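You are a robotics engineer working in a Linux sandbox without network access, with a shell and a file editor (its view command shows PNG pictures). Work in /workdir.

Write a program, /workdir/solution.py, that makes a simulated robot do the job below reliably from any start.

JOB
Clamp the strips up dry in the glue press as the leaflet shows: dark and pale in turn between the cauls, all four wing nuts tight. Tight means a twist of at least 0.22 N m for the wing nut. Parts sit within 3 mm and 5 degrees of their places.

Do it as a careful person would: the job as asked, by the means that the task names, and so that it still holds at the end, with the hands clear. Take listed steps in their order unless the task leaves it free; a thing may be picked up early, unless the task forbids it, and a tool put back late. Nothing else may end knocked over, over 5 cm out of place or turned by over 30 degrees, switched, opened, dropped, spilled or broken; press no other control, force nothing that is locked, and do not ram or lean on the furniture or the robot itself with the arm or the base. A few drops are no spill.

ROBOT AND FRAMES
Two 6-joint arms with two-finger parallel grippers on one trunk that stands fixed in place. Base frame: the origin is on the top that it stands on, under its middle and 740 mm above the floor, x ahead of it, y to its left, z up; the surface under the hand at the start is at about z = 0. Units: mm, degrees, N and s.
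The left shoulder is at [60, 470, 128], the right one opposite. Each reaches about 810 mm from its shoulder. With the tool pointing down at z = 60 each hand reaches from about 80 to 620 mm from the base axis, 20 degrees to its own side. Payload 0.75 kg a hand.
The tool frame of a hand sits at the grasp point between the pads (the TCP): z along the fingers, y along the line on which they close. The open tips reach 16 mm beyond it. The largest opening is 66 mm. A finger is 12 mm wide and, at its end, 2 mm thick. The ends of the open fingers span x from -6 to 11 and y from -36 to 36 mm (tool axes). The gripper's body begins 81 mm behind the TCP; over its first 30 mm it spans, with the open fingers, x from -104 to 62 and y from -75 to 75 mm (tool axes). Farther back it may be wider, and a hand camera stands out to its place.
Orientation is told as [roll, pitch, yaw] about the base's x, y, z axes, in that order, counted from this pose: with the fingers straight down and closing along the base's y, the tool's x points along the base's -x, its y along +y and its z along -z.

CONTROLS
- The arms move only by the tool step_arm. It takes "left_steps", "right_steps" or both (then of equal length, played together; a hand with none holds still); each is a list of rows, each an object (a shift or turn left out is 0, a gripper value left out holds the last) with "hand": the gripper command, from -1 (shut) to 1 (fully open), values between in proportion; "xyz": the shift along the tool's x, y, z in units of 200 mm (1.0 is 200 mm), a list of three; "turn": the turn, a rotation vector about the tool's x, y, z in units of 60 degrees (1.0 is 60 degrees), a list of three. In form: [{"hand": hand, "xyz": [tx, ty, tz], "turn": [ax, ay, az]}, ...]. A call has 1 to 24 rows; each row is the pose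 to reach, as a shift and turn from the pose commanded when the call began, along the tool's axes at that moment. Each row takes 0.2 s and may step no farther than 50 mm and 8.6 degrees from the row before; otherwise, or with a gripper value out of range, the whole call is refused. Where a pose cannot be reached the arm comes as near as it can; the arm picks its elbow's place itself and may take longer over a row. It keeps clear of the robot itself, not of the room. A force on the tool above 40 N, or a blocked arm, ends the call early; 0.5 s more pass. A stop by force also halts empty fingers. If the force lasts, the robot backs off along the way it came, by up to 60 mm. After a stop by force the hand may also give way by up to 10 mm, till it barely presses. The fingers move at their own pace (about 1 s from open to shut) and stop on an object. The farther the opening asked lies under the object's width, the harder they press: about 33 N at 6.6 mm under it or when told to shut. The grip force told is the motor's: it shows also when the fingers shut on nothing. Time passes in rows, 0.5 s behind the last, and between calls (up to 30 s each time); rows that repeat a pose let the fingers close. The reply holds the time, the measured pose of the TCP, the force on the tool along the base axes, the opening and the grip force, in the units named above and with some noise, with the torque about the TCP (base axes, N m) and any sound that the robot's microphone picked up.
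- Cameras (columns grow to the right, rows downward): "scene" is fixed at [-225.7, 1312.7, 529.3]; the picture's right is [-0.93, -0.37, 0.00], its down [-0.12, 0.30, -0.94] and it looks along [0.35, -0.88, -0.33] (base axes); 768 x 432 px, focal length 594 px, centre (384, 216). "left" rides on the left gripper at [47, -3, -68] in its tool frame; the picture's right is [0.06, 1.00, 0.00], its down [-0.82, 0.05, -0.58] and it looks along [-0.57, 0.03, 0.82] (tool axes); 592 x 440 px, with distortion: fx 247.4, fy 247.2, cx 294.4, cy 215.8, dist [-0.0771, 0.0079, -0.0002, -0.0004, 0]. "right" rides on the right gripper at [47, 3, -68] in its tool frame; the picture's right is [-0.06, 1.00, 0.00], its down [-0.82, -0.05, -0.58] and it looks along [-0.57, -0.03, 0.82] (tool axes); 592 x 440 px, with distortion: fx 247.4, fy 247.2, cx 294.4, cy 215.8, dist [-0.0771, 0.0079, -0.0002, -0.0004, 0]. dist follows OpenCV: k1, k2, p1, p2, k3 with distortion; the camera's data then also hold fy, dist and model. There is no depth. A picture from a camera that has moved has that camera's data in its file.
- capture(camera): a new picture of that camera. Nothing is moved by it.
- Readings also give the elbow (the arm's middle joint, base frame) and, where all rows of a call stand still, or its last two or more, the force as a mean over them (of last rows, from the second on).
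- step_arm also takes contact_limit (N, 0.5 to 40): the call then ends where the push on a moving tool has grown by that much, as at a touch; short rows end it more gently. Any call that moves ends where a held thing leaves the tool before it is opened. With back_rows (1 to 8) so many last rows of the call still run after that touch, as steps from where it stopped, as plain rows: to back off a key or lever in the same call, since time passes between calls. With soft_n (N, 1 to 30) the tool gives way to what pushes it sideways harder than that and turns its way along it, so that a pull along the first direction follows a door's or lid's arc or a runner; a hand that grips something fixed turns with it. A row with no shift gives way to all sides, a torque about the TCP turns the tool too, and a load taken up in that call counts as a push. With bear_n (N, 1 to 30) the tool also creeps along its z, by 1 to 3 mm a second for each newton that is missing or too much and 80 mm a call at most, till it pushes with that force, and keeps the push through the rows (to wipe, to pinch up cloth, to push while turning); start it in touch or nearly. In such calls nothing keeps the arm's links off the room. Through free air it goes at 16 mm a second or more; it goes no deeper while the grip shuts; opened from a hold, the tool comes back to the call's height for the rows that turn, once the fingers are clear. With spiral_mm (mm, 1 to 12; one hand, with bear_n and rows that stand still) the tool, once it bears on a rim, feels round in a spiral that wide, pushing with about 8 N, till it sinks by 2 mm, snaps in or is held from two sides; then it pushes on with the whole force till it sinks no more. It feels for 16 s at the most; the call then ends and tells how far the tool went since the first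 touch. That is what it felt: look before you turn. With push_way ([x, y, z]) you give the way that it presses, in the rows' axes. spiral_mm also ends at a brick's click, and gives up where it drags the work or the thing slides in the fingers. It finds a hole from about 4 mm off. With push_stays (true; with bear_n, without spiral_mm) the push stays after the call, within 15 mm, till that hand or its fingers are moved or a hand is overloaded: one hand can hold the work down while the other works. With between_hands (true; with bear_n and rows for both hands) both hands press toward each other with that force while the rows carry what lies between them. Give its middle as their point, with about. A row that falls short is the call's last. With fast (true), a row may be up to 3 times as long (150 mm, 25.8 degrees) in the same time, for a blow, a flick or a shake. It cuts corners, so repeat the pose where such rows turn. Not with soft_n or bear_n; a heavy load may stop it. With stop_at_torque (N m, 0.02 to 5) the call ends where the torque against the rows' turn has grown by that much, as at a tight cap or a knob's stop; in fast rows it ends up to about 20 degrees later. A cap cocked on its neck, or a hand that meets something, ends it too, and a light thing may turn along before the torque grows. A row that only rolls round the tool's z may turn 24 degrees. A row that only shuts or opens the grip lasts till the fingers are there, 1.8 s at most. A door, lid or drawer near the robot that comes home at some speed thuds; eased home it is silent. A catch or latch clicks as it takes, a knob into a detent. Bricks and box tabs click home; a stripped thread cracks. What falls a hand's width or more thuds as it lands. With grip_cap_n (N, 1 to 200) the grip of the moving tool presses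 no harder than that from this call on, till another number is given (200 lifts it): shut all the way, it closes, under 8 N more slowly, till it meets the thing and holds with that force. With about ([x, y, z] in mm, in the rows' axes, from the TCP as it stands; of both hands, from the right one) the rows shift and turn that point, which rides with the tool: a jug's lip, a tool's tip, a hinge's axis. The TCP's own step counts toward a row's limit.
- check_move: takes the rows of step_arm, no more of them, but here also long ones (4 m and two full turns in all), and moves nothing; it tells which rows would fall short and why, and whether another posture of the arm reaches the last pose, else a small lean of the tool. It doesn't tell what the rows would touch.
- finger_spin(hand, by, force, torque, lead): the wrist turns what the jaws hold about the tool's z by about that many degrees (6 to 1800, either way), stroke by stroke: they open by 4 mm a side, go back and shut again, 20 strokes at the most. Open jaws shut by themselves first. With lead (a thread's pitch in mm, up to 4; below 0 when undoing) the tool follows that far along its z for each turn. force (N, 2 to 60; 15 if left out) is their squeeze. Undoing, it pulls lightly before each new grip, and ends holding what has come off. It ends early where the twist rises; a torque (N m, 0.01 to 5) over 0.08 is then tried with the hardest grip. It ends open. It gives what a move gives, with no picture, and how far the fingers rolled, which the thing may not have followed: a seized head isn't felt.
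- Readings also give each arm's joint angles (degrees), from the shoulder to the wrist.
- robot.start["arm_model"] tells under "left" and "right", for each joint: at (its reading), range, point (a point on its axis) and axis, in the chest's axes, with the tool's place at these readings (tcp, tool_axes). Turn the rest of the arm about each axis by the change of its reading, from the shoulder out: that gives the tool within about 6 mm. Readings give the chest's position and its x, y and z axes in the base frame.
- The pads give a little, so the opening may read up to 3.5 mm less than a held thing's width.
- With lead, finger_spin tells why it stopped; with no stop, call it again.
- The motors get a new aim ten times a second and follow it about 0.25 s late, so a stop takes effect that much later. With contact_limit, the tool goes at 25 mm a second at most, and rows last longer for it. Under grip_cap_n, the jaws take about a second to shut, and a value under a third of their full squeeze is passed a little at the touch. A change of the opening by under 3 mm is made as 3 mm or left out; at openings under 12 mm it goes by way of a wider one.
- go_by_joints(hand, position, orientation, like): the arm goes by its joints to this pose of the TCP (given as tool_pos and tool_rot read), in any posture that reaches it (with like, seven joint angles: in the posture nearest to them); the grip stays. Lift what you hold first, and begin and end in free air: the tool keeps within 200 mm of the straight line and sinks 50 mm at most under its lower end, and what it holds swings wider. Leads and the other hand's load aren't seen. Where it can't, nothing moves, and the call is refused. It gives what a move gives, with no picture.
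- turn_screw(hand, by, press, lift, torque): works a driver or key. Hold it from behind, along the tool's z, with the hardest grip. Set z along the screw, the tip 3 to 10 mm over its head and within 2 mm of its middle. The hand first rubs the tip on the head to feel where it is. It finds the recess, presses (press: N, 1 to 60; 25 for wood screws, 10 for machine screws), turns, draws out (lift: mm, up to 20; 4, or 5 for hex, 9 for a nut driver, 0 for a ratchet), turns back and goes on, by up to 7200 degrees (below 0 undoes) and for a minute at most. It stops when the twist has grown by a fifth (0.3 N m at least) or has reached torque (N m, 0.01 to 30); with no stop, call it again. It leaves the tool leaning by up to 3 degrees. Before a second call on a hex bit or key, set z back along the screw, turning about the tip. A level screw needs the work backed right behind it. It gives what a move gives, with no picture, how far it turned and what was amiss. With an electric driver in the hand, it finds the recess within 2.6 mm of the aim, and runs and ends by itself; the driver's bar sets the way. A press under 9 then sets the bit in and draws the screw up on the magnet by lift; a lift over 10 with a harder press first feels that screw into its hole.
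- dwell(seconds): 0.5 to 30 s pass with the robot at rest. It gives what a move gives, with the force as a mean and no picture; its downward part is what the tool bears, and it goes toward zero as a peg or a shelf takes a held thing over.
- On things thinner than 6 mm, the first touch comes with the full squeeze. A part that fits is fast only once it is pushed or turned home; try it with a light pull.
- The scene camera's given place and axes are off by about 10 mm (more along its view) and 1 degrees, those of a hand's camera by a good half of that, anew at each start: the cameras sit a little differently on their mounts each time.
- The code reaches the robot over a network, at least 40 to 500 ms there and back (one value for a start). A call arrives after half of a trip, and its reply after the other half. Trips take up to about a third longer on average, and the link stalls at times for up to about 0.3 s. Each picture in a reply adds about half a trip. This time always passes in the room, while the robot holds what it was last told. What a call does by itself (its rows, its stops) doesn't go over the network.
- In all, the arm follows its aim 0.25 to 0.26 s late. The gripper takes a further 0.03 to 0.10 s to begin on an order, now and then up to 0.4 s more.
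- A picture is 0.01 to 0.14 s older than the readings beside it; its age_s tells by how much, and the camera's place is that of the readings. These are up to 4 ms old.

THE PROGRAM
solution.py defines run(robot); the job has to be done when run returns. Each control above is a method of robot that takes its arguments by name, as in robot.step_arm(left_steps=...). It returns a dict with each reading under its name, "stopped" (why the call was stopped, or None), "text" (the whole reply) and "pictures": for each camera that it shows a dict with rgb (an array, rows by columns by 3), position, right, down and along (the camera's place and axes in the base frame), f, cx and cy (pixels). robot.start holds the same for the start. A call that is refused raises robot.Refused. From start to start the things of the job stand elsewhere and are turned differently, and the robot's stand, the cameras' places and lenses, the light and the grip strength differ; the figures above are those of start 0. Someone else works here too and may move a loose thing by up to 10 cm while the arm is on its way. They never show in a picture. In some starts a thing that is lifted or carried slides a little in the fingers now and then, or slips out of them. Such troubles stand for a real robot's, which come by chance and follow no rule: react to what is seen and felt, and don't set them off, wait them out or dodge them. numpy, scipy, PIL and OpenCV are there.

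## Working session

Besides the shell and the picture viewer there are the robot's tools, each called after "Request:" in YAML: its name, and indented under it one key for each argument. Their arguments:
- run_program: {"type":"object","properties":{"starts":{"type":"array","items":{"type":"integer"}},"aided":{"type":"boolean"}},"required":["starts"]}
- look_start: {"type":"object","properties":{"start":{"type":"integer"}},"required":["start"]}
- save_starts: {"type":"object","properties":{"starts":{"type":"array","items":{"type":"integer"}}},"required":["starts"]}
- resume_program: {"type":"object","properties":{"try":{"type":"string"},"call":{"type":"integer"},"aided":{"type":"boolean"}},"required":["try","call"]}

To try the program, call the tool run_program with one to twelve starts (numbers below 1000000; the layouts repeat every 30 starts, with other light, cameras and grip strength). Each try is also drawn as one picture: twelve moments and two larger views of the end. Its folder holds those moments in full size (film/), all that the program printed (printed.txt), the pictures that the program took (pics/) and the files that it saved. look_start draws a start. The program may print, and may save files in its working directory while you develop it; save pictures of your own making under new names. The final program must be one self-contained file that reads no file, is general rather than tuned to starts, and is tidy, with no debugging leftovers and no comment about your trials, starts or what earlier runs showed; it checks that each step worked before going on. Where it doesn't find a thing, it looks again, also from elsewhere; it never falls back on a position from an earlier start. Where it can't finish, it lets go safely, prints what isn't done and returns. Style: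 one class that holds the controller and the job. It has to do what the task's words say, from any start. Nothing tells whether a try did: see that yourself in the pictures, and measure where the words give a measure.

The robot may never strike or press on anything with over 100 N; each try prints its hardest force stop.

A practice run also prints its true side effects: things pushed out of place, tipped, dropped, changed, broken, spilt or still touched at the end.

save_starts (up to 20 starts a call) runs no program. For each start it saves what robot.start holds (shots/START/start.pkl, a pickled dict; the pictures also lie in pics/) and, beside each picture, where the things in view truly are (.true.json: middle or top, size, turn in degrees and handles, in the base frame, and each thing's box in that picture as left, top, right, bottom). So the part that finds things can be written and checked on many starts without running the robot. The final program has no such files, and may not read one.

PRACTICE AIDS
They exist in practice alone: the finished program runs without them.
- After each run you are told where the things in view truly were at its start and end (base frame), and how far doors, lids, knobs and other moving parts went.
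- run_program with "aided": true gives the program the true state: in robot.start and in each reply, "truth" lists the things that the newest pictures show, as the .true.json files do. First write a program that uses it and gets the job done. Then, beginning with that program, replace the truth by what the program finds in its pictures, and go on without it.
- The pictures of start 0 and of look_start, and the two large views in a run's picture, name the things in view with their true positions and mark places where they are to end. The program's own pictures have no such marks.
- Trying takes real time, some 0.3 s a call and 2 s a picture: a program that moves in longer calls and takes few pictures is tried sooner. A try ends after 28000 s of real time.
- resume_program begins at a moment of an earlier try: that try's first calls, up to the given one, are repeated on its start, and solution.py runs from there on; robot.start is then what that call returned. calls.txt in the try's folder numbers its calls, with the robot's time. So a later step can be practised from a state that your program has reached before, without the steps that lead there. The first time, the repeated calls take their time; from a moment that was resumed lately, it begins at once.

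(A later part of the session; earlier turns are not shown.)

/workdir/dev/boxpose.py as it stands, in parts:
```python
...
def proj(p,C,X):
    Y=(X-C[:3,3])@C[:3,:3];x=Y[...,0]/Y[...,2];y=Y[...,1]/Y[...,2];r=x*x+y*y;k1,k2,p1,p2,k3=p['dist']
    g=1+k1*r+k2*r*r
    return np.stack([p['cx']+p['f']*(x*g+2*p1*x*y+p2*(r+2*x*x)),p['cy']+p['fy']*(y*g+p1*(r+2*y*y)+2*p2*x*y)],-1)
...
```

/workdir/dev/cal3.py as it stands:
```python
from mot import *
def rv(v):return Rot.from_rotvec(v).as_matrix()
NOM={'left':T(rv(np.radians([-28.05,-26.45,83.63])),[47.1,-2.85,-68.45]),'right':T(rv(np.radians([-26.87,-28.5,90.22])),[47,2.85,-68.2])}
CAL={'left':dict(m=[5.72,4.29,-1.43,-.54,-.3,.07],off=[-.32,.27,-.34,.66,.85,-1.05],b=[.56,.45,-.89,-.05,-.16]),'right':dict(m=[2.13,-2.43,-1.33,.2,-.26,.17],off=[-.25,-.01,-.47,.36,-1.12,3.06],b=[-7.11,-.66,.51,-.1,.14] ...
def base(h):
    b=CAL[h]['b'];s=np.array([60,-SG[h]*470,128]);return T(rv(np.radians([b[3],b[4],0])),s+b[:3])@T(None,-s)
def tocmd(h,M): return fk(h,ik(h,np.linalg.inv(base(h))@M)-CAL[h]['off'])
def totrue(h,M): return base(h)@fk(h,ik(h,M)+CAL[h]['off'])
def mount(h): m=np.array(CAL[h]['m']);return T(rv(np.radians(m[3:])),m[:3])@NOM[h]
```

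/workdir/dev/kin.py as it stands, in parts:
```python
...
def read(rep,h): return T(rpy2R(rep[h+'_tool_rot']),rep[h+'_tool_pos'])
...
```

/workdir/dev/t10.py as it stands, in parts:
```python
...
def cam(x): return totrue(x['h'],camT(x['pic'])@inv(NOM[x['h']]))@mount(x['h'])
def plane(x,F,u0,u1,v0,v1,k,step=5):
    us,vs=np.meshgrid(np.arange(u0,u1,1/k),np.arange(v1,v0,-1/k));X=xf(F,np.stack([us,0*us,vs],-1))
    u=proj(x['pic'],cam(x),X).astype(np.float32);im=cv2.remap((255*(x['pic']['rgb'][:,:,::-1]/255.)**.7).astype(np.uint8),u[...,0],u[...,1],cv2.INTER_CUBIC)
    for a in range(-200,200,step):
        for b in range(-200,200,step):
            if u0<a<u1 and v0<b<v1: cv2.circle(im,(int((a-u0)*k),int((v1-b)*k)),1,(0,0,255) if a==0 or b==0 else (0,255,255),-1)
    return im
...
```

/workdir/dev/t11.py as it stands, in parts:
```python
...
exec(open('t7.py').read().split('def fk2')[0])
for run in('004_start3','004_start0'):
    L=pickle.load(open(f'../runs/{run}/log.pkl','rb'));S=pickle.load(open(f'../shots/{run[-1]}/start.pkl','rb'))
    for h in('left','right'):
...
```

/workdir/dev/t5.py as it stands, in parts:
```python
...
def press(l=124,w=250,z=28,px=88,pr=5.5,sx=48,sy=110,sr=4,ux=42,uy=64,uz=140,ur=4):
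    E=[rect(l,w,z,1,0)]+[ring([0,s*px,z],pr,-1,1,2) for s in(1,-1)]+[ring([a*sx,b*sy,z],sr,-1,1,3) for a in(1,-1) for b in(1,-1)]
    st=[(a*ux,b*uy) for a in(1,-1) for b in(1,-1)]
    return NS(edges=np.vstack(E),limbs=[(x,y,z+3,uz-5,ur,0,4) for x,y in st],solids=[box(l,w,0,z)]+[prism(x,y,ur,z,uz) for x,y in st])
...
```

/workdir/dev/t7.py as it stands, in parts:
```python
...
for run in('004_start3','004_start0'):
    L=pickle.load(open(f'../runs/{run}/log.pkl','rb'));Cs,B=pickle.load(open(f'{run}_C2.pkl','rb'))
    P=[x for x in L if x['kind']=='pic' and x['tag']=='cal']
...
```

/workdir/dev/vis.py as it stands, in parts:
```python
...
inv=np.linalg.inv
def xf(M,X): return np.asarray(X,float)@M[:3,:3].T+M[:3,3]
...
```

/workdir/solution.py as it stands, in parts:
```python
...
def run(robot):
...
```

View /workdir/v/m.png

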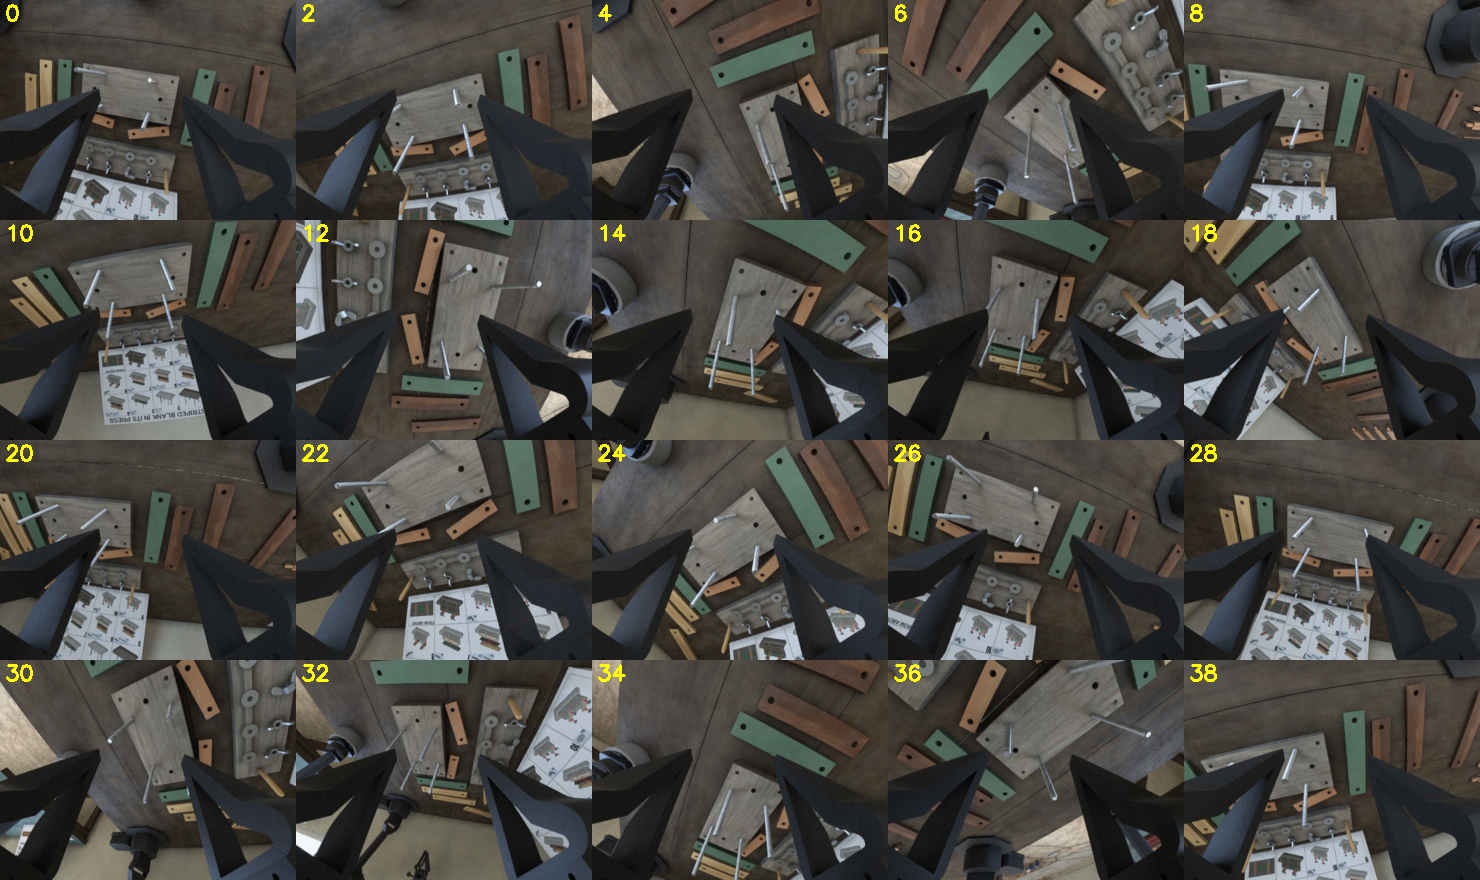

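```bash
cd /workdir/dev; python3 - <<'E'
from t10 import *
L4=pickle.load(open('../runs/004_start3/log.pkl','rb'));Cs,B=pickle.load(open('004_start3_C2.pkl','rb'))
P=[x for x in L4 if x['kind']=='pic' and x['tag']=='cal']
def pl(x,C,F,u0,u1,v0,v1,k):
    us,vs=np.meshgrid(np.arange(u0,u1,1/k),np.arange(v1,v0,-1/k));X=xf(F,np.stack([us,0*us,vs],-1))
    u=proj(x['pic'],C,X).astype(np.float32);return cv2.remap(x['pic']['rgb'],u[...,0],u[...,1],cv2.INTER_LINEAR)
best=[]
for x0 in range(535,580,3):
  for a in range(10,50,2):
    F=T(ry(np.radians(a))@rz(np.pi/2),[x0,0,0]);I=[pl(P[i],Cs[i],F,-100,100,10,150,.7).mean(2) for i in(0,2,8,10,20,22,28,38)];I=np.array(I);ok=I>70
    G=np.array([g-cv2.GaussianBlur(g,(0,0),4) for g in I])*np.array([cv2.erode(o.astype(np.uint8),np.ones((9,9))) for o in ok])
    best.append(((G.sum(0)**2-(G**2).sum(0)).mean(),x0,a))
print(sorted(best)[::-1][:4]);_,x0,a=max(best)
F=T(ry(np.radians(a))@rz(np.pi/2),[x0,0,0])
r1=np.hstack([pl(P[i],Cs[i],F,-200,200,-20,280,1.5) for i in(10,38)])[:,:,::-1]
N=[x for x in L if x['kind']=='pic' and x['tag']=='nut'];S=[x for x in L if x['kind']=='pic' and x['tag']=='stud']
def face(x,p):
    c=cam(x)[:3,3];return T(rz(np.arctan2(p[1]-c[1],p[0]-c[0])-np.pi/2),p)
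r2=np.hstack([plane(S[i],face(S[i],[334.7,63.8,140]),-10,10,-20,10,15,2) for i in range(min(3,len(S)))]+[plane(N[6],face(N[6],[498,140,100]),-15,15,-30,15,10)])
r2=np.pad(r2,((0,0),(0,max(0,1200-r2.shape[1])),(0,0)))
cv2.imwrite('../v/m.png',np.vstack([r1,r2[:,:1200]]))
E
```

```text
[(np.float64(4777.069485052078), 577, 36), (np.float64(4751.13301925389), 577, 34), (np.float64(4741.923562760586), 577, 38), (np.float64(4583.870174943773), 577, 32)]
```

View /workdir/v/m.png

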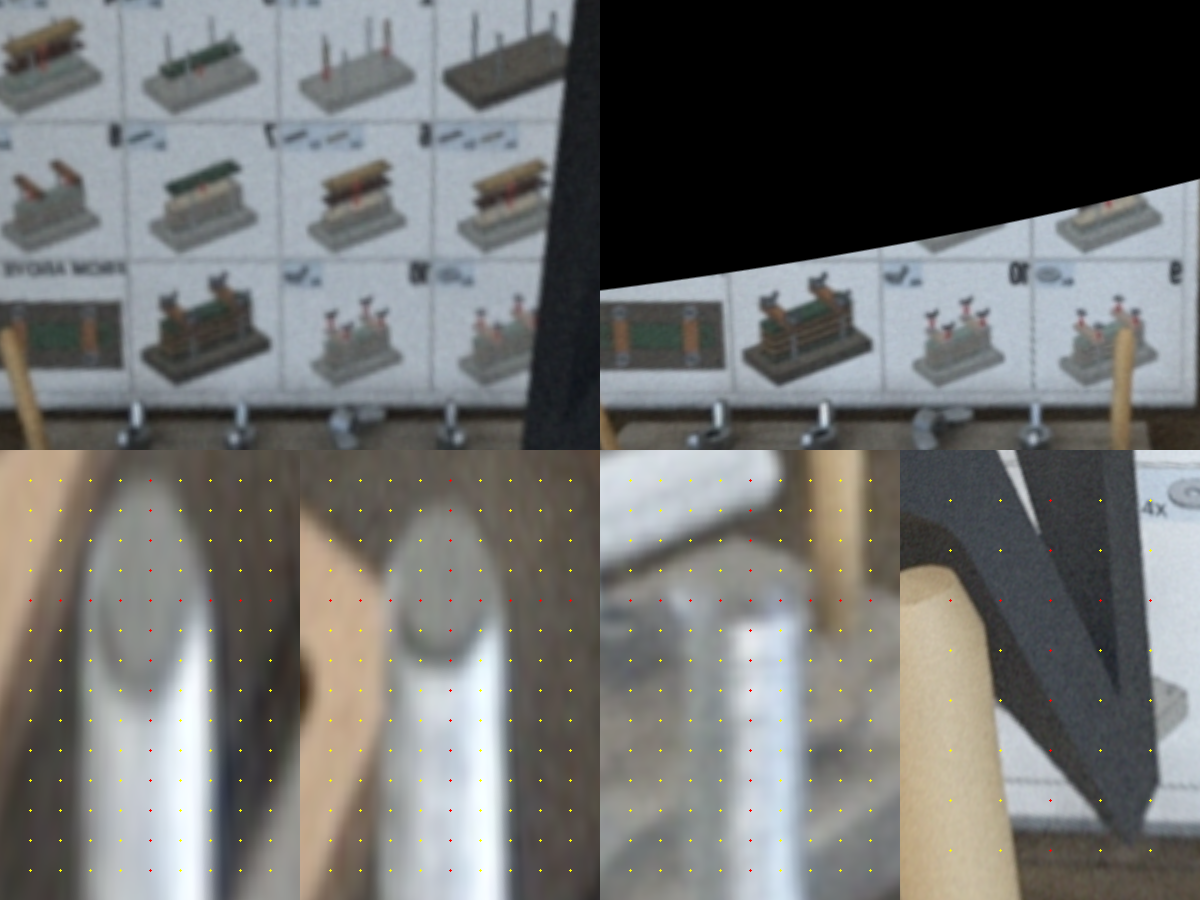

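```bash
cd /workdir/dev; python3 - <<'E'
from t10 import *
def pl(x,C,F,u0,u1,v0,v1,k):
    us,vs=np.meshgrid(np.arange(u0,u1,1/k),np.arange(v1,v0,-1/k));X=xf(F,np.stack([us,0*us,vs],-1))
    u=proj(x['pic'],C,X).astype(np.float32);u[xf(inv(C),X)[...,2]<50]=-9;return cv2.remap(x['pic']['rgb'],u[...,0],u[...,1],cv2.INTER_LINEAR)
out=[]
for run,rx0 in(('004_start3',498),('004_start0',454)):
  L4=pickle.load(open(f'../runs/{run}/log.pkl','rb'));Cs,B=pickle.load(open(f'{run}_C2.pkl','rb'))
  P=[x for x in L4 if x['kind']=='pic' and x['tag']=='cal']
  F=T(ry(.6)@rz(np.pi/2),[rx0+80,0,0]);sel=np.argsort([-(pl(x,C,F,-200,200,0,250,.2)[...,2]>120).mean() for x,C in zip(P,Cs)])[:12]
  best=[]
  for x0 in range(rx0+50,rx0+130,3):
   for a in range(10,50,3):
    F=T(ry(np.radians(a))@rz(np.pi/2),[x0,0,0]);I=np.array([pl(P[i],Cs[i],F,-150,150,10,200,.4).mean(2) for i in sel]);ok=I>45
    G=np.array([g-cv2.GaussianBlur(g,(0,0),3) for g in I])*np.array([cv2.erode(o.astype(np.uint8),np.ones((7,7))) for o in ok])
    best.append((round((G.sum(0)**2-(G**2).sum(0)).mean()),x0-rx0,a))
  print(sorted(best)[::-1][:4]);_,x0,a=max(best)
  F=T(ry(np.radians(a))@rz(np.pi/2),[rx0+x0,0,0])
  out.append(np.percentile([pl(P[i],Cs[i],F,-350,350,-30,400,1) for i in sel],88,axis=0).astype(np.uint8)[:,:,::-1])
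cv2.imwrite('../v/m.png',np.hstack(out))
ims=[]
for s in range(20):
    ims.append(cv2.resize(cv2.imread(f'../shots/{s}/pics/000_scene.png'),None,fx=.5,fy=.5,interpolation=cv2.INTER_AREA));cv2.putText(ims[-1],str(s),(5,20),0,.7,(0,255,255),2)
cv2.imwrite('../v/m2.png',np.vstack([np.hstack(ims[i:i+4]) for i in range(0,20,4)]))
E
```

```text
[(45977, 92, 28), (45410, 95, 28), (45400, 86, 31), (44689, 89, 31)]
[(38774, 71, 28), (38008, 65, 31), (37968, 74, 28), (37638, 56, 34)]
```

View /workdir/v/m.png

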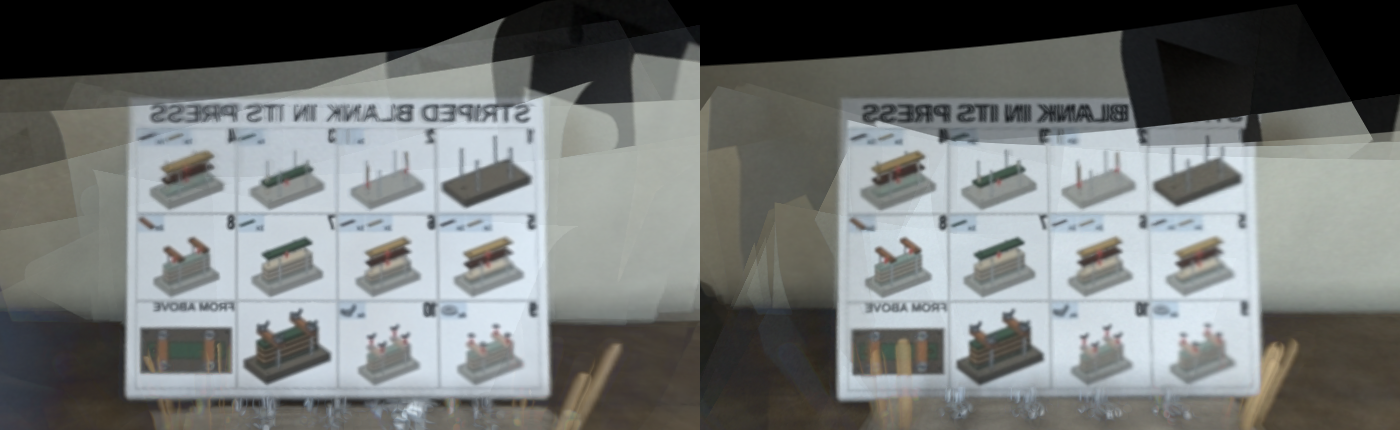

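View /workdir/v/m2.png

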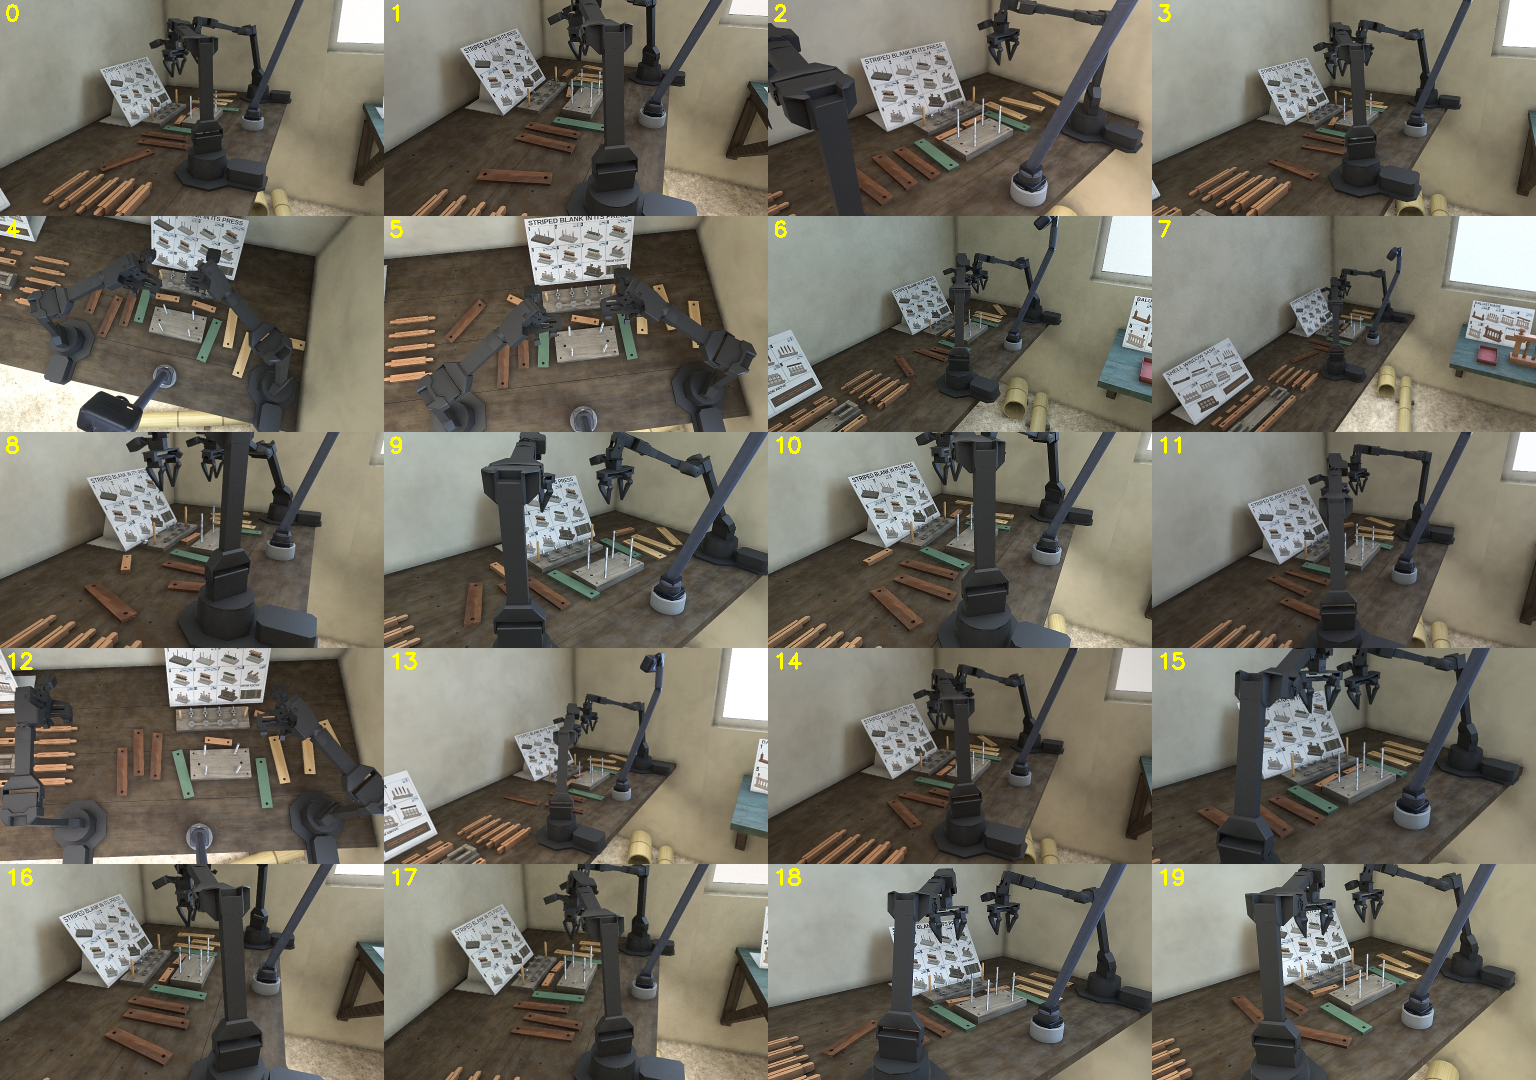

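```bash
mkdir -p /workdir/src; cd /workdir
cd src; cat > p1_geometry.py <<'E'
"""Clamp dark and pale strips up dry in the glue press.

The arms read their own place poorly, so the hand cameras do the measuring: the
edges of known shapes are fitted to each picture, and one Kalman filter holds the
errors of both arms and the poses of all parts.  Lengths are in mm, angles in
degrees, poses are 4 x 4 matrices, and a twist is a shift followed by a turn.
"""
import itertools
import math
from types import SimpleNamespace

import cv2
import numpy as np
from scipy.ndimage import gaussian_filter1d
from scipy.spatial import ConvexHull
from scipy.spatial.transform import Rotation

RAD = math.pi / 180
UP = np.array([0.0, 0.0, 1.0])


class Trouble(Exception):
    """A step did not work; the message says which."""


class Record(SimpleNamespace):
    """Plain data that is compared by identity."""

    __eq__, __ne__, __hash__ = object.__eq__, object.__ne__, object.__hash__


# ---------------------------------------------------------------- geometry

def frame(position=(0, 0, 0), turn=(0, 0, 0)):
    pose = np.eye(4)
    pose[:3, :3] = cv2.Rodrigues(np.asarray(turn, float) * RAD)[0]
    pose[:3, 3] = position
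    return pose


def turned(x=0, y=0, z=0):
    return frame(turn=(x, y, z))


def shifted(pose, shift):
    pose = pose.copy()
    pose[:3, 3] += shift
    return pose


def twisted(pose, twist, pivot):
    """The pose turned about a point and shifted, all in its parent's frame."""
    return frame(pivot + twist[:3], twist[3:]) @ shifted(pose, -pivot)


def inverse(pose):
    result = np.eye(4)
    result[:3, :3] = pose[:3, :3].T
    result[:3, 3] = -pose[:3, 3] @ pose[:3, :3]
    return result


def apply(pose, points):
    return np.asarray(points, float) @ pose[:3, :3].T + pose[:3, 3]


def turn_between(start, end):
    return Rotation.from_matrix(end[:3, :3] @ start[:3, :3].T).as_rotvec(degrees=True)


def blend(start, end, share):
    twist = np.r_[end[:3, 3] - start[:3, 3], turn_between(start, end)]
    return twisted(start, share * twist, start[:3, 3])


def size(vector):
    return float(np.linalg.norm(vector))


def unit(vector):
    return np.asarray(vector, float) / size(vector)


def heading(vector):
    return math.atan2(vector[1], vector[0]) / RAD


def lean(pose):
    """How far the z axis of a pose is from the vertical."""
    return math.acos(min(1.0, abs(pose[2, 2]))) / RAD


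def lever(axes, origin, centre):
    """Matrix that restates a twist about origin, along axes, as one about centre."""
    matrix = np.zeros((6, 6))
    matrix[:3, :3] = matrix[3:, 3:] = axes
    matrix[:3, 3:] = np.cross(axes.T, centre - origin).T * RAD
    return matrix


def project(view, points):
    """Pixels of base-frame points; those out of the lens's field go far outside."""
    local = apply(inverse(view.camera), points)
    depth = np.maximum(local[..., 2], 1.0)
    x, y = np.clip(local[..., 0] / depth, -3, 3), np.clip(local[..., 1] / depth, -3, 3)
    r = x * x + y * y
    k1, k2, p1, p2, k3 = view.distortion
    gain = 1 + r * (k1 + r * (k2 + r * k3))
    u = x * gain + 2 * p1 * x * y + p2 * (r + 2 * x * x)
    v = y * gain + 2 * p2 * x * y + p1 * (r + 2 * y * y)
    pixels = np.stack([u, v], -1) * view.focal + view.centre
    pixels[local[..., 2] < 10] = -1e3
    return pixels


def in_picture(view, pixels, border=5):
    return ((pixels > border) & (pixels < np.array(view.rgb.shape[1::-1]) - 1 - border)).all(-1)


def sample(image, pixels):
    pixels = pixels.astype(np.float32)
    return cv2.remap(image, pixels[..., 0], pixels[..., 1], cv2.INTER_LINEAR,
                     borderMode=cv2.BORDER_REPLICATE)


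# -------------------------------------------------------------------- arms

UPPER_ARM, FOREARM, HAND_LENGTH = (60.0, 0.0, 300.0), 300.0, 200.0
REACH = 603.0
JOINT_LOW = np.array([-120, -100, 12, -120, 12, -170])
JOINT_HIGH = np.array([120, 67, 170, 120, 122, 170])
TOOL_DOWN = turned(y=180)
FLANGE = frame((HAND_LENGTH, 0, 0), (0, 90, 0))
PINCH = np.array([4.0, 0.0, 12.0])
FINGERTIP = 15.5
OPEN = 66.0


def joint_frames(side, q):
    """Frames of the six joints and of the tool, seen from the shoulder."""
    links = [turned(z=-side * q[0]), turned(y=q[1]), frame(UPPER_ARM, (0, q[2] - 90, 0)),
             frame((FOREARM, 0, 0), (-side * q[3], 0, 0)), turned(y=q[4]),
             turned(x=-side * q[5]), FLANGE]
    return list(itertools.accumulate(links, np.matmul))


def joint_twists(side, frames, centre):
    """Twist about centre that one degree of each joint gives, one to a column."""
    axes = np.array([sign * pose[:3, axis] for pose, axis, sign in
                     zip(frames, (2, 1, 1, 0, 1, 0), (-side, 1, 1, -side, 1, -side))])
    origins = np.array([pose[:3, 3] for pose in frames[:6]])
    return np.hstack([np.cross(axes, centre - origins) * RAD, axes]).T


def joint_angles(side, tool):
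    """Elbow-up joint angles for a tool pose seen from the shoulder, and the stretch."""
    x, y, z = tool[:3, 3] - HAND_LENGTH * tool[:3, 2]
    upper, crank = size(UPPER_ARM), math.atan2(UPPER_ARM[0], UPPER_ARM[2])
    stretch = math.sqrt(x * x + y * y + z * z)
    bend = math.acos(max(-1, min(1, (stretch ** 2 - upper ** 2 - FOREARM ** 2) / (2 * upper * FOREARM))))
    swing = math.atan2(y, x)
    shoulder = (math.atan2(math.hypot(x, y), z) - crank
                - math.atan2(FOREARM * math.sin(bend), upper + FOREARM * math.cos(bend)))
    forearm = turned(z=swing / RAD) @ turned(y=(shoulder + bend + crank) / RAD - 90)
    wrist = forearm[:3, :3].T @ tool[:3, :3] @ FLANGE[:3, :3].T
    q = [-side * swing, shoulder, bend + crank, -side * math.atan2(wrist[1, 0], -wrist[2, 0]),
         math.acos(max(-1, min(1, wrist[0, 0]))), -side * math.atan2(wrist[0, 1], wrist[0, 2])]
    return np.array(q) / RAD, stretch


def joint_lag(side, q):
    """How far each joint sags under the arm's weight, and how far friction holds it back."""
    frames = joint_frames(side, q)
    masses = ((frames[2][:3, 3], 0.8), (frames[3][:3, 3], 0.5), (apply(frames[6], (-15, 0, -110)), 0.9))
    torque = np.zeros(6)
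    for (point, mass), carried_by in zip(masses, (2, 3, 6)):
        torque[:carried_by] -= joint_twists(side, frames, point)[2, :carried_by] / RAD * mass * 9.81e-3
    sag = torque * (0, 0.145, 0.13, 0.6, 0.6, 0)
    friction = np.abs(torque) * (0, 0.08, 0.1, 0, 0.1, 0) + (0.2, 0.1, 0.1, 0.14, 0.08, 0.3)
    return sag, friction


def hand_pose(position, facing=0, tilt=0):
    """Tool pose with the camera looking toward facing and the fingers tilted that way."""
    return frame(position, (0, 0, facing)) @ turned(y=-tilt) @ TOOL_DOWN


E
cat > p2_shapes.py <<'E'
# ------------------------------------------------------------------ shapes
# An edge is a row of samples: point, tangent, the way to its darker side, weight.

def line(start, end, darker=(0, 0, 0), weight=1.0):
    start, end = np.array(start, float), np.array(end, float)
    length, tangent = size(end - start), unit(end - start)
    trim = min(1.5, length / 4)
    along = np.linspace(trim, length - trim, int(length) + 1)[:, None]
    return np.hstack([start + along * tangent, np.tile(np.r_[tangent, darker, weight], (len(along), 1))])


def ring(centre, radius, darker=0, weight=1.0):
    """A level circle; darker is 1 for its outside, -1 for its inside, 0 if unknown."""
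    angles = np.linspace(0, 2 * math.pi, int(radius * 8), endpoint=False)
    out = np.c_[np.cos(angles), np.sin(angles), 0 * angles]
    return np.c_[centre + radius * out, np.cross(UP, out), darker * out, np.full(len(out), weight)]


def outline(length, width, z):
    a, b = length / 2, width / 2
    return ([line((-a, s * b, z), (a, s * b, z), (0, s, 0)) for s in (1, -1)]
            + [line((s * a, -b, z), (s * a, b, z), (s, 0, 0), max(1, a / b / 2)) for s in (1, -1)])


def box(xs, ys, zs):
    return np.array(list(itertools.product(xs, ys, zs)), float)


def post(x, y, radius, zs):
    return np.array([(x + radius * math.cos(a), y + radius * math.sin(a), z)
                     for a in np.arange(12) * math.pi / 6 for z in zs])


def make_shape(solids, edges=(), rounds=(), spacing=5.0):
    """Convex solids given by their corners, sharp edges, and upright cylinders (x, y, r, z0, z1)."""
    hulls, cloud = [ConvexHull(corners) for corners in solids], []
    for hull in hulls:
        for a, b, c in hull.points[hull.simplices]:
            steps = np.linspace(0, 1, int(max(size(b - a), size(c - a), size(c - b)) / spacing) + 2)
            s, t = (grid.reshape(-1, 1) for grid in np.meshgrid(steps, steps))
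            cloud.append((a + s * (b - a) + t * (c - a))[(s + t)[:, 0] < 1.001])
    cloud, corners = np.vstack(cloud), np.vstack(solids)
    cloud = cloud[np.unique(np.round(cloud / (0.7 * spacing)), axis=0, return_index=True)[1]]
    centre = (corners.min(0) + corners.max(0)) / 2
    return Record(planes=[np.unique(np.round(hull.equations, 4), axis=0) for hull in hulls],
                  bounds=[(hull.min_bound, hull.max_bound) for hull in hulls],
                  corners=corners, cloud=np.vstack([cloud, corners]), centre=centre,
                  radius=np.linalg.norm(corners - centre, axis=1).max(),
                  edges=np.vstack([np.zeros((0, 10)), *edges]), rounds=rounds)


def plank_shape(length, width, thickness, hole_at, hole):
    half = thickness / 2
    holes = [ring((s * hole_at, 0, half), hole, -1, 3) for s in (1, -1)]
    shape = make_shape([box((-length / 2, length / 2), (-width / 2, width / 2), (-half, half))],
                       outline(length, width, half) + holes)
    shape.width, shape.thickness = width, thickness
    shape.keys = np.array([(hole_at, 0, -half), (-hole_at, 0, -half)])
    return shape


def nut_shape():
    wing = [(8, 11), (14.5, 22.5), (19.5, 23), (23, 19.5), (23, 11.5), (12, 3), (9, 2.5)]
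    solids = [post(0, 0, 9, (0, 11))]
    edges = [ring((0, 0, z), radius, darker) for z in (0, 11) for radius, darker in ((9, 0), (4, -1))]
    for s in (1, -1):
        solids.append(np.array([(s * r, y, z) for r, z in wing for y in (2, -2)]))
        edges += [line((s * a[0], y, a[1]), (s * b[0], y, b[1])) for y in (2, -2) for a, b in zip(wing, wing[1:])]
    shape = make_shape(solids, edges, [(0, 0, 9, 0, 11)], 3.0)
    shape.keys = np.zeros((1, 3))
    return shape


def pin_shape():
    ends = np.vstack([post(0, 0, 3.4, (-51, 51)), post(0, 0, 5, (-45, 45))])
    shape = make_shape([ends], [ring((0, 0, z), 3.5, weight=3) for z in (-51, 51)], [(0, 0, 5, -44, 44)], 3.0)
    shape.keys = np.array([(0, 0, -51.0)])
    return shape


def washer_shape():
    shape = make_shape([post(0, 0, 14, (-1.5, 1.5))],
                       [ring((0, 0, 1.5), 14, 1), ring((0, 0, 1.5), 4.3, -1, 2)], spacing=3.0)
    shape.keys = np.array([(0, 0, -1.5)])
    return shape


def finger_shape():
    """The finger on the tool's +y side, with the face of its tip at y = 0."""
    tip, knuckle = box((-1.3, 8.5), (0, 1.8), [FINGERTIP]), box((-22.2, 20.2), (5.7, 26.2), [-42])
    return make_shape([np.vstack([tip, knuckle]), np.vstack([knuckle, box((-33, 33), (2, 28), (-58, -84))])])


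PRESS_TOP, STUD_TOP, RACK_TOP, HOLE_DEPTH = 28.0, 141.5, 18.0, 20.0
STUDS = [(x, y) for y in (64, -64) for x in (-42, 42)]
PIN_HOLES = [(0, 88), (0, -88)]
RACK_ROW = (93, 31, -31, -93)

PRESS = make_shape(
    [box((-62, 62), (-125, 125), (0, PRESS_TOP))] + [post(x, y, 4, (PRESS_TOP, STUD_TOP)) for x, y in STUDS],
    outline(124, 250, PRESS_TOP) + [ring((x, y, PRESS_TOP), 5.5, -1, 3) for x, y in PIN_HOLES]
    + [ring((x, y, PRESS_TOP), 4, -1, 3) for x in (48, -48) for y in (110, -110)],
    [(x, y, 4, PRESS_TOP + 3, STUD_TOP - 2) for x, y in STUDS])
RACK = make_shape([box((-50, 50), (-160, 160), (0, RACK_TOP)), box((-33, -23), (-112, 112), (RACK_TOP, 26))],
                  outline(100, 320, RACK_TOP))
LEAFLET = make_shape([np.vstack([box((58, 230), (-230, 230), [0]), box((195, 230), (-230, 230), [270])])],
                     spacing=8.0)
MAST = make_shape([post(0, 0, 60, (0, 60)), np.vstack([post(0, 0, 35, [60]), post(-100, 0, 35, [500])])],
                  spacing=10.0)
ARM_FOOT = make_shape([post(0, 0, 115, (0, 22)), post(0, 0, 75, (22, 170))], spacing=10.0)
PALM = make_shape([box((-41, 26), (-78, 78), (-120, -82)), box((-24, 24), (-52, 52), (-84, -66)),
                   box((-38, 38), (-38, 38), (-235, -120)), box((-124, -40), (-23, 23), (-148, -94)),
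                   box((43, 61), (-11, 11), (-88, -66))], spacing=10.0)
FINGER = finger_shape()
STRIP, CAUL = plank_shape(210, 44, 10, 88, 5.5), plank_shape(210, 44, 12, 88, 5.5)
BATTEN = plank_shape(116, 28, 16, 42, 5)
PIN, WASHER, NUT = pin_shape(), washer_shape(), nut_shape()


def finger_outline(width):
    """The edges of both fingers that stand out against a bright wall, in the tool frame."""
    edges = []
    for s in (1, -1):
        for start, end, darker in (((-3.31, 0.41, 10), (-19.68, 5.01, -35), (0, 1, 0)),
                                   ((9.65, 4.1, 10), (14.74, 14.74, -15), (0, -1, -1))):
            ends = (np.array([start, end]) + (0, width / 2, 0)) * (1, s, 1)
            edges.append(line(*ends, unit(darker) * (1, s, 1)))
    return Record(planes=[], edges=np.vstack(edges), rounds=(), centre=np.zeros(3), radius=60.0)


E
cd ../dev; cat > t12.py <<'E'
import pickle,kin
exec(open('../src/p1_geometry.py').read()+open('../src/p2_shapes.py').read())
from scipy.optimize import least_squares
np.set_printoptions(precision=3,suppress=True,linewidth=170)
print([(len(s.cloud),len(s.edges)) for s in (PRESS,RACK,LEAFLET,MAST,ARM_FOOT,PALM,STRIP,PIN,WASHER,NUT)])
D=[]
for run in('004_start3','004_start0'):
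    L=pickle.load(open(f'../runs/{run}/log.pkl','rb'));S=pickle.load(open(f'../shots/{run[-1]}/start.pkl','rb'))
    for h,side in(('left',1),('right',-1)):
        B=frame((60,470*side,128));M0=kin.read(S,h);E=hand_pose(M0[:3,3]+7.8*UP,S[h+'_tool_rot'][2])@inverse(M0);prev=None
        assert abs(B@joint_frames(side,kin.ik(h,M0))[-1]-M0).max()<1e-6 and abs(joint_angles(side,inverse(B)@M0)[0]-kin.ik(h,M0)).max()<1e-6
        for x in L:
            if x['kind']=='pic' and x['h']==h:
                qc=kin.ik(h,E@x['cmd']);q=kin.ik(h,kin.read(x['rep'],h))
                if prev is not None and x['tag']=='cal': D.append((q-qc,qc-prev,*joint_lag(side,q)))
                prev=qc
D=np.array(D)
for j in range(6):
    k=abs(D[:,1,j])>2;d=D[k][:,:,j];s=np.sign(d[:,1]);A=np.c_[d[:,2],-s*d[:,3],-s,np.ones(len(d))];x=np.linalg.lstsq(A,d[:,0],rcond=1e-4)[0]
    print(j,'model rms',(d[:,0]-d[:,2]+s*d[:,3]).std(),(d[:,0]-d[:,2]+s*d[:,3]).mean(),'refit',x,(A@x-d[:,0]).std(),'mean sag,fric',d[:,2].mean(),d[:,3].mean(), 'pos',d[s>0,0].mean(),d[s>0,0].std(),'neg',d[s<0,0].mean(),d[s<0,0].std())
E
python3 t12.py
```

```text
[(6180, 968), (5044, 844), (10967, 0), (2737, 0), (3485, 0), (1924, 0), (1258, 600), (642, 56), (360, 146), (538, 416)]
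0 model rms 0.14024916973744556 0.025550122380144404 refit [0.    0.038 0.19  0.026] 0.1402219838514661 mean sag,fric 0.0 0.19999999999999998 pos -0.1715829975233269 0.1291415129518752 neg 0.22289048662794309 0.14977022250329908
1 model rms 0.19815778377480503 -0.23974098703527089 refit [ 0.799  1.169 -0.123 -0.035] 0.19514421694558087 mean sag,fric 0.9778845794276904 0.6395225265807948 pos 0.13602016216506296 0.20238083986093294 neg 1.2141183593842537 0.3375916158141239
2 model rms 0.3571799724852356 0.3208205778163662 refit [-4.692 -0.476  0.763  3.379] 0.34363478745442333 mean sag,fric 0.5381860494793556 0.5139892688302735 pos 0.31424164949649397 0.3043256919923423 neg 1.396883962757924 0.3941241930206261
3 model rms 0.1372772588412057 -0.04179370648182024 refit [ 0.817  0.018  0.131 -0.044] 0.1360247029475581 mean sag,fric -0.008824506601613843 0.14000000000000004 pos -0.21294142932562496 0.15802853739068912 neg 0.11370836871895335 0.13705868492235046
4 model rms 0.25233817222153876 -0.13410554943181882 refit [ 1.454  3.769 -0.268 -0.156] 0.24867568569732001 mean sag,fric 0.03153124780532214 0.08985103988233709 pos -0.21509121067110895 0.2695703046592018 neg 0.016559200265239344 0.2719699902756341
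5 model rms 0.1828789672061786 0.03404552920115056 refit [0.    0.093 0.311 0.036] 0.17876794157527123 mean sag,fric 0.0 0.29999999999999993 pos -0.3022117583788328 0.17158749453522743 neg 0.37505079491660803 0.18655595307384382
```

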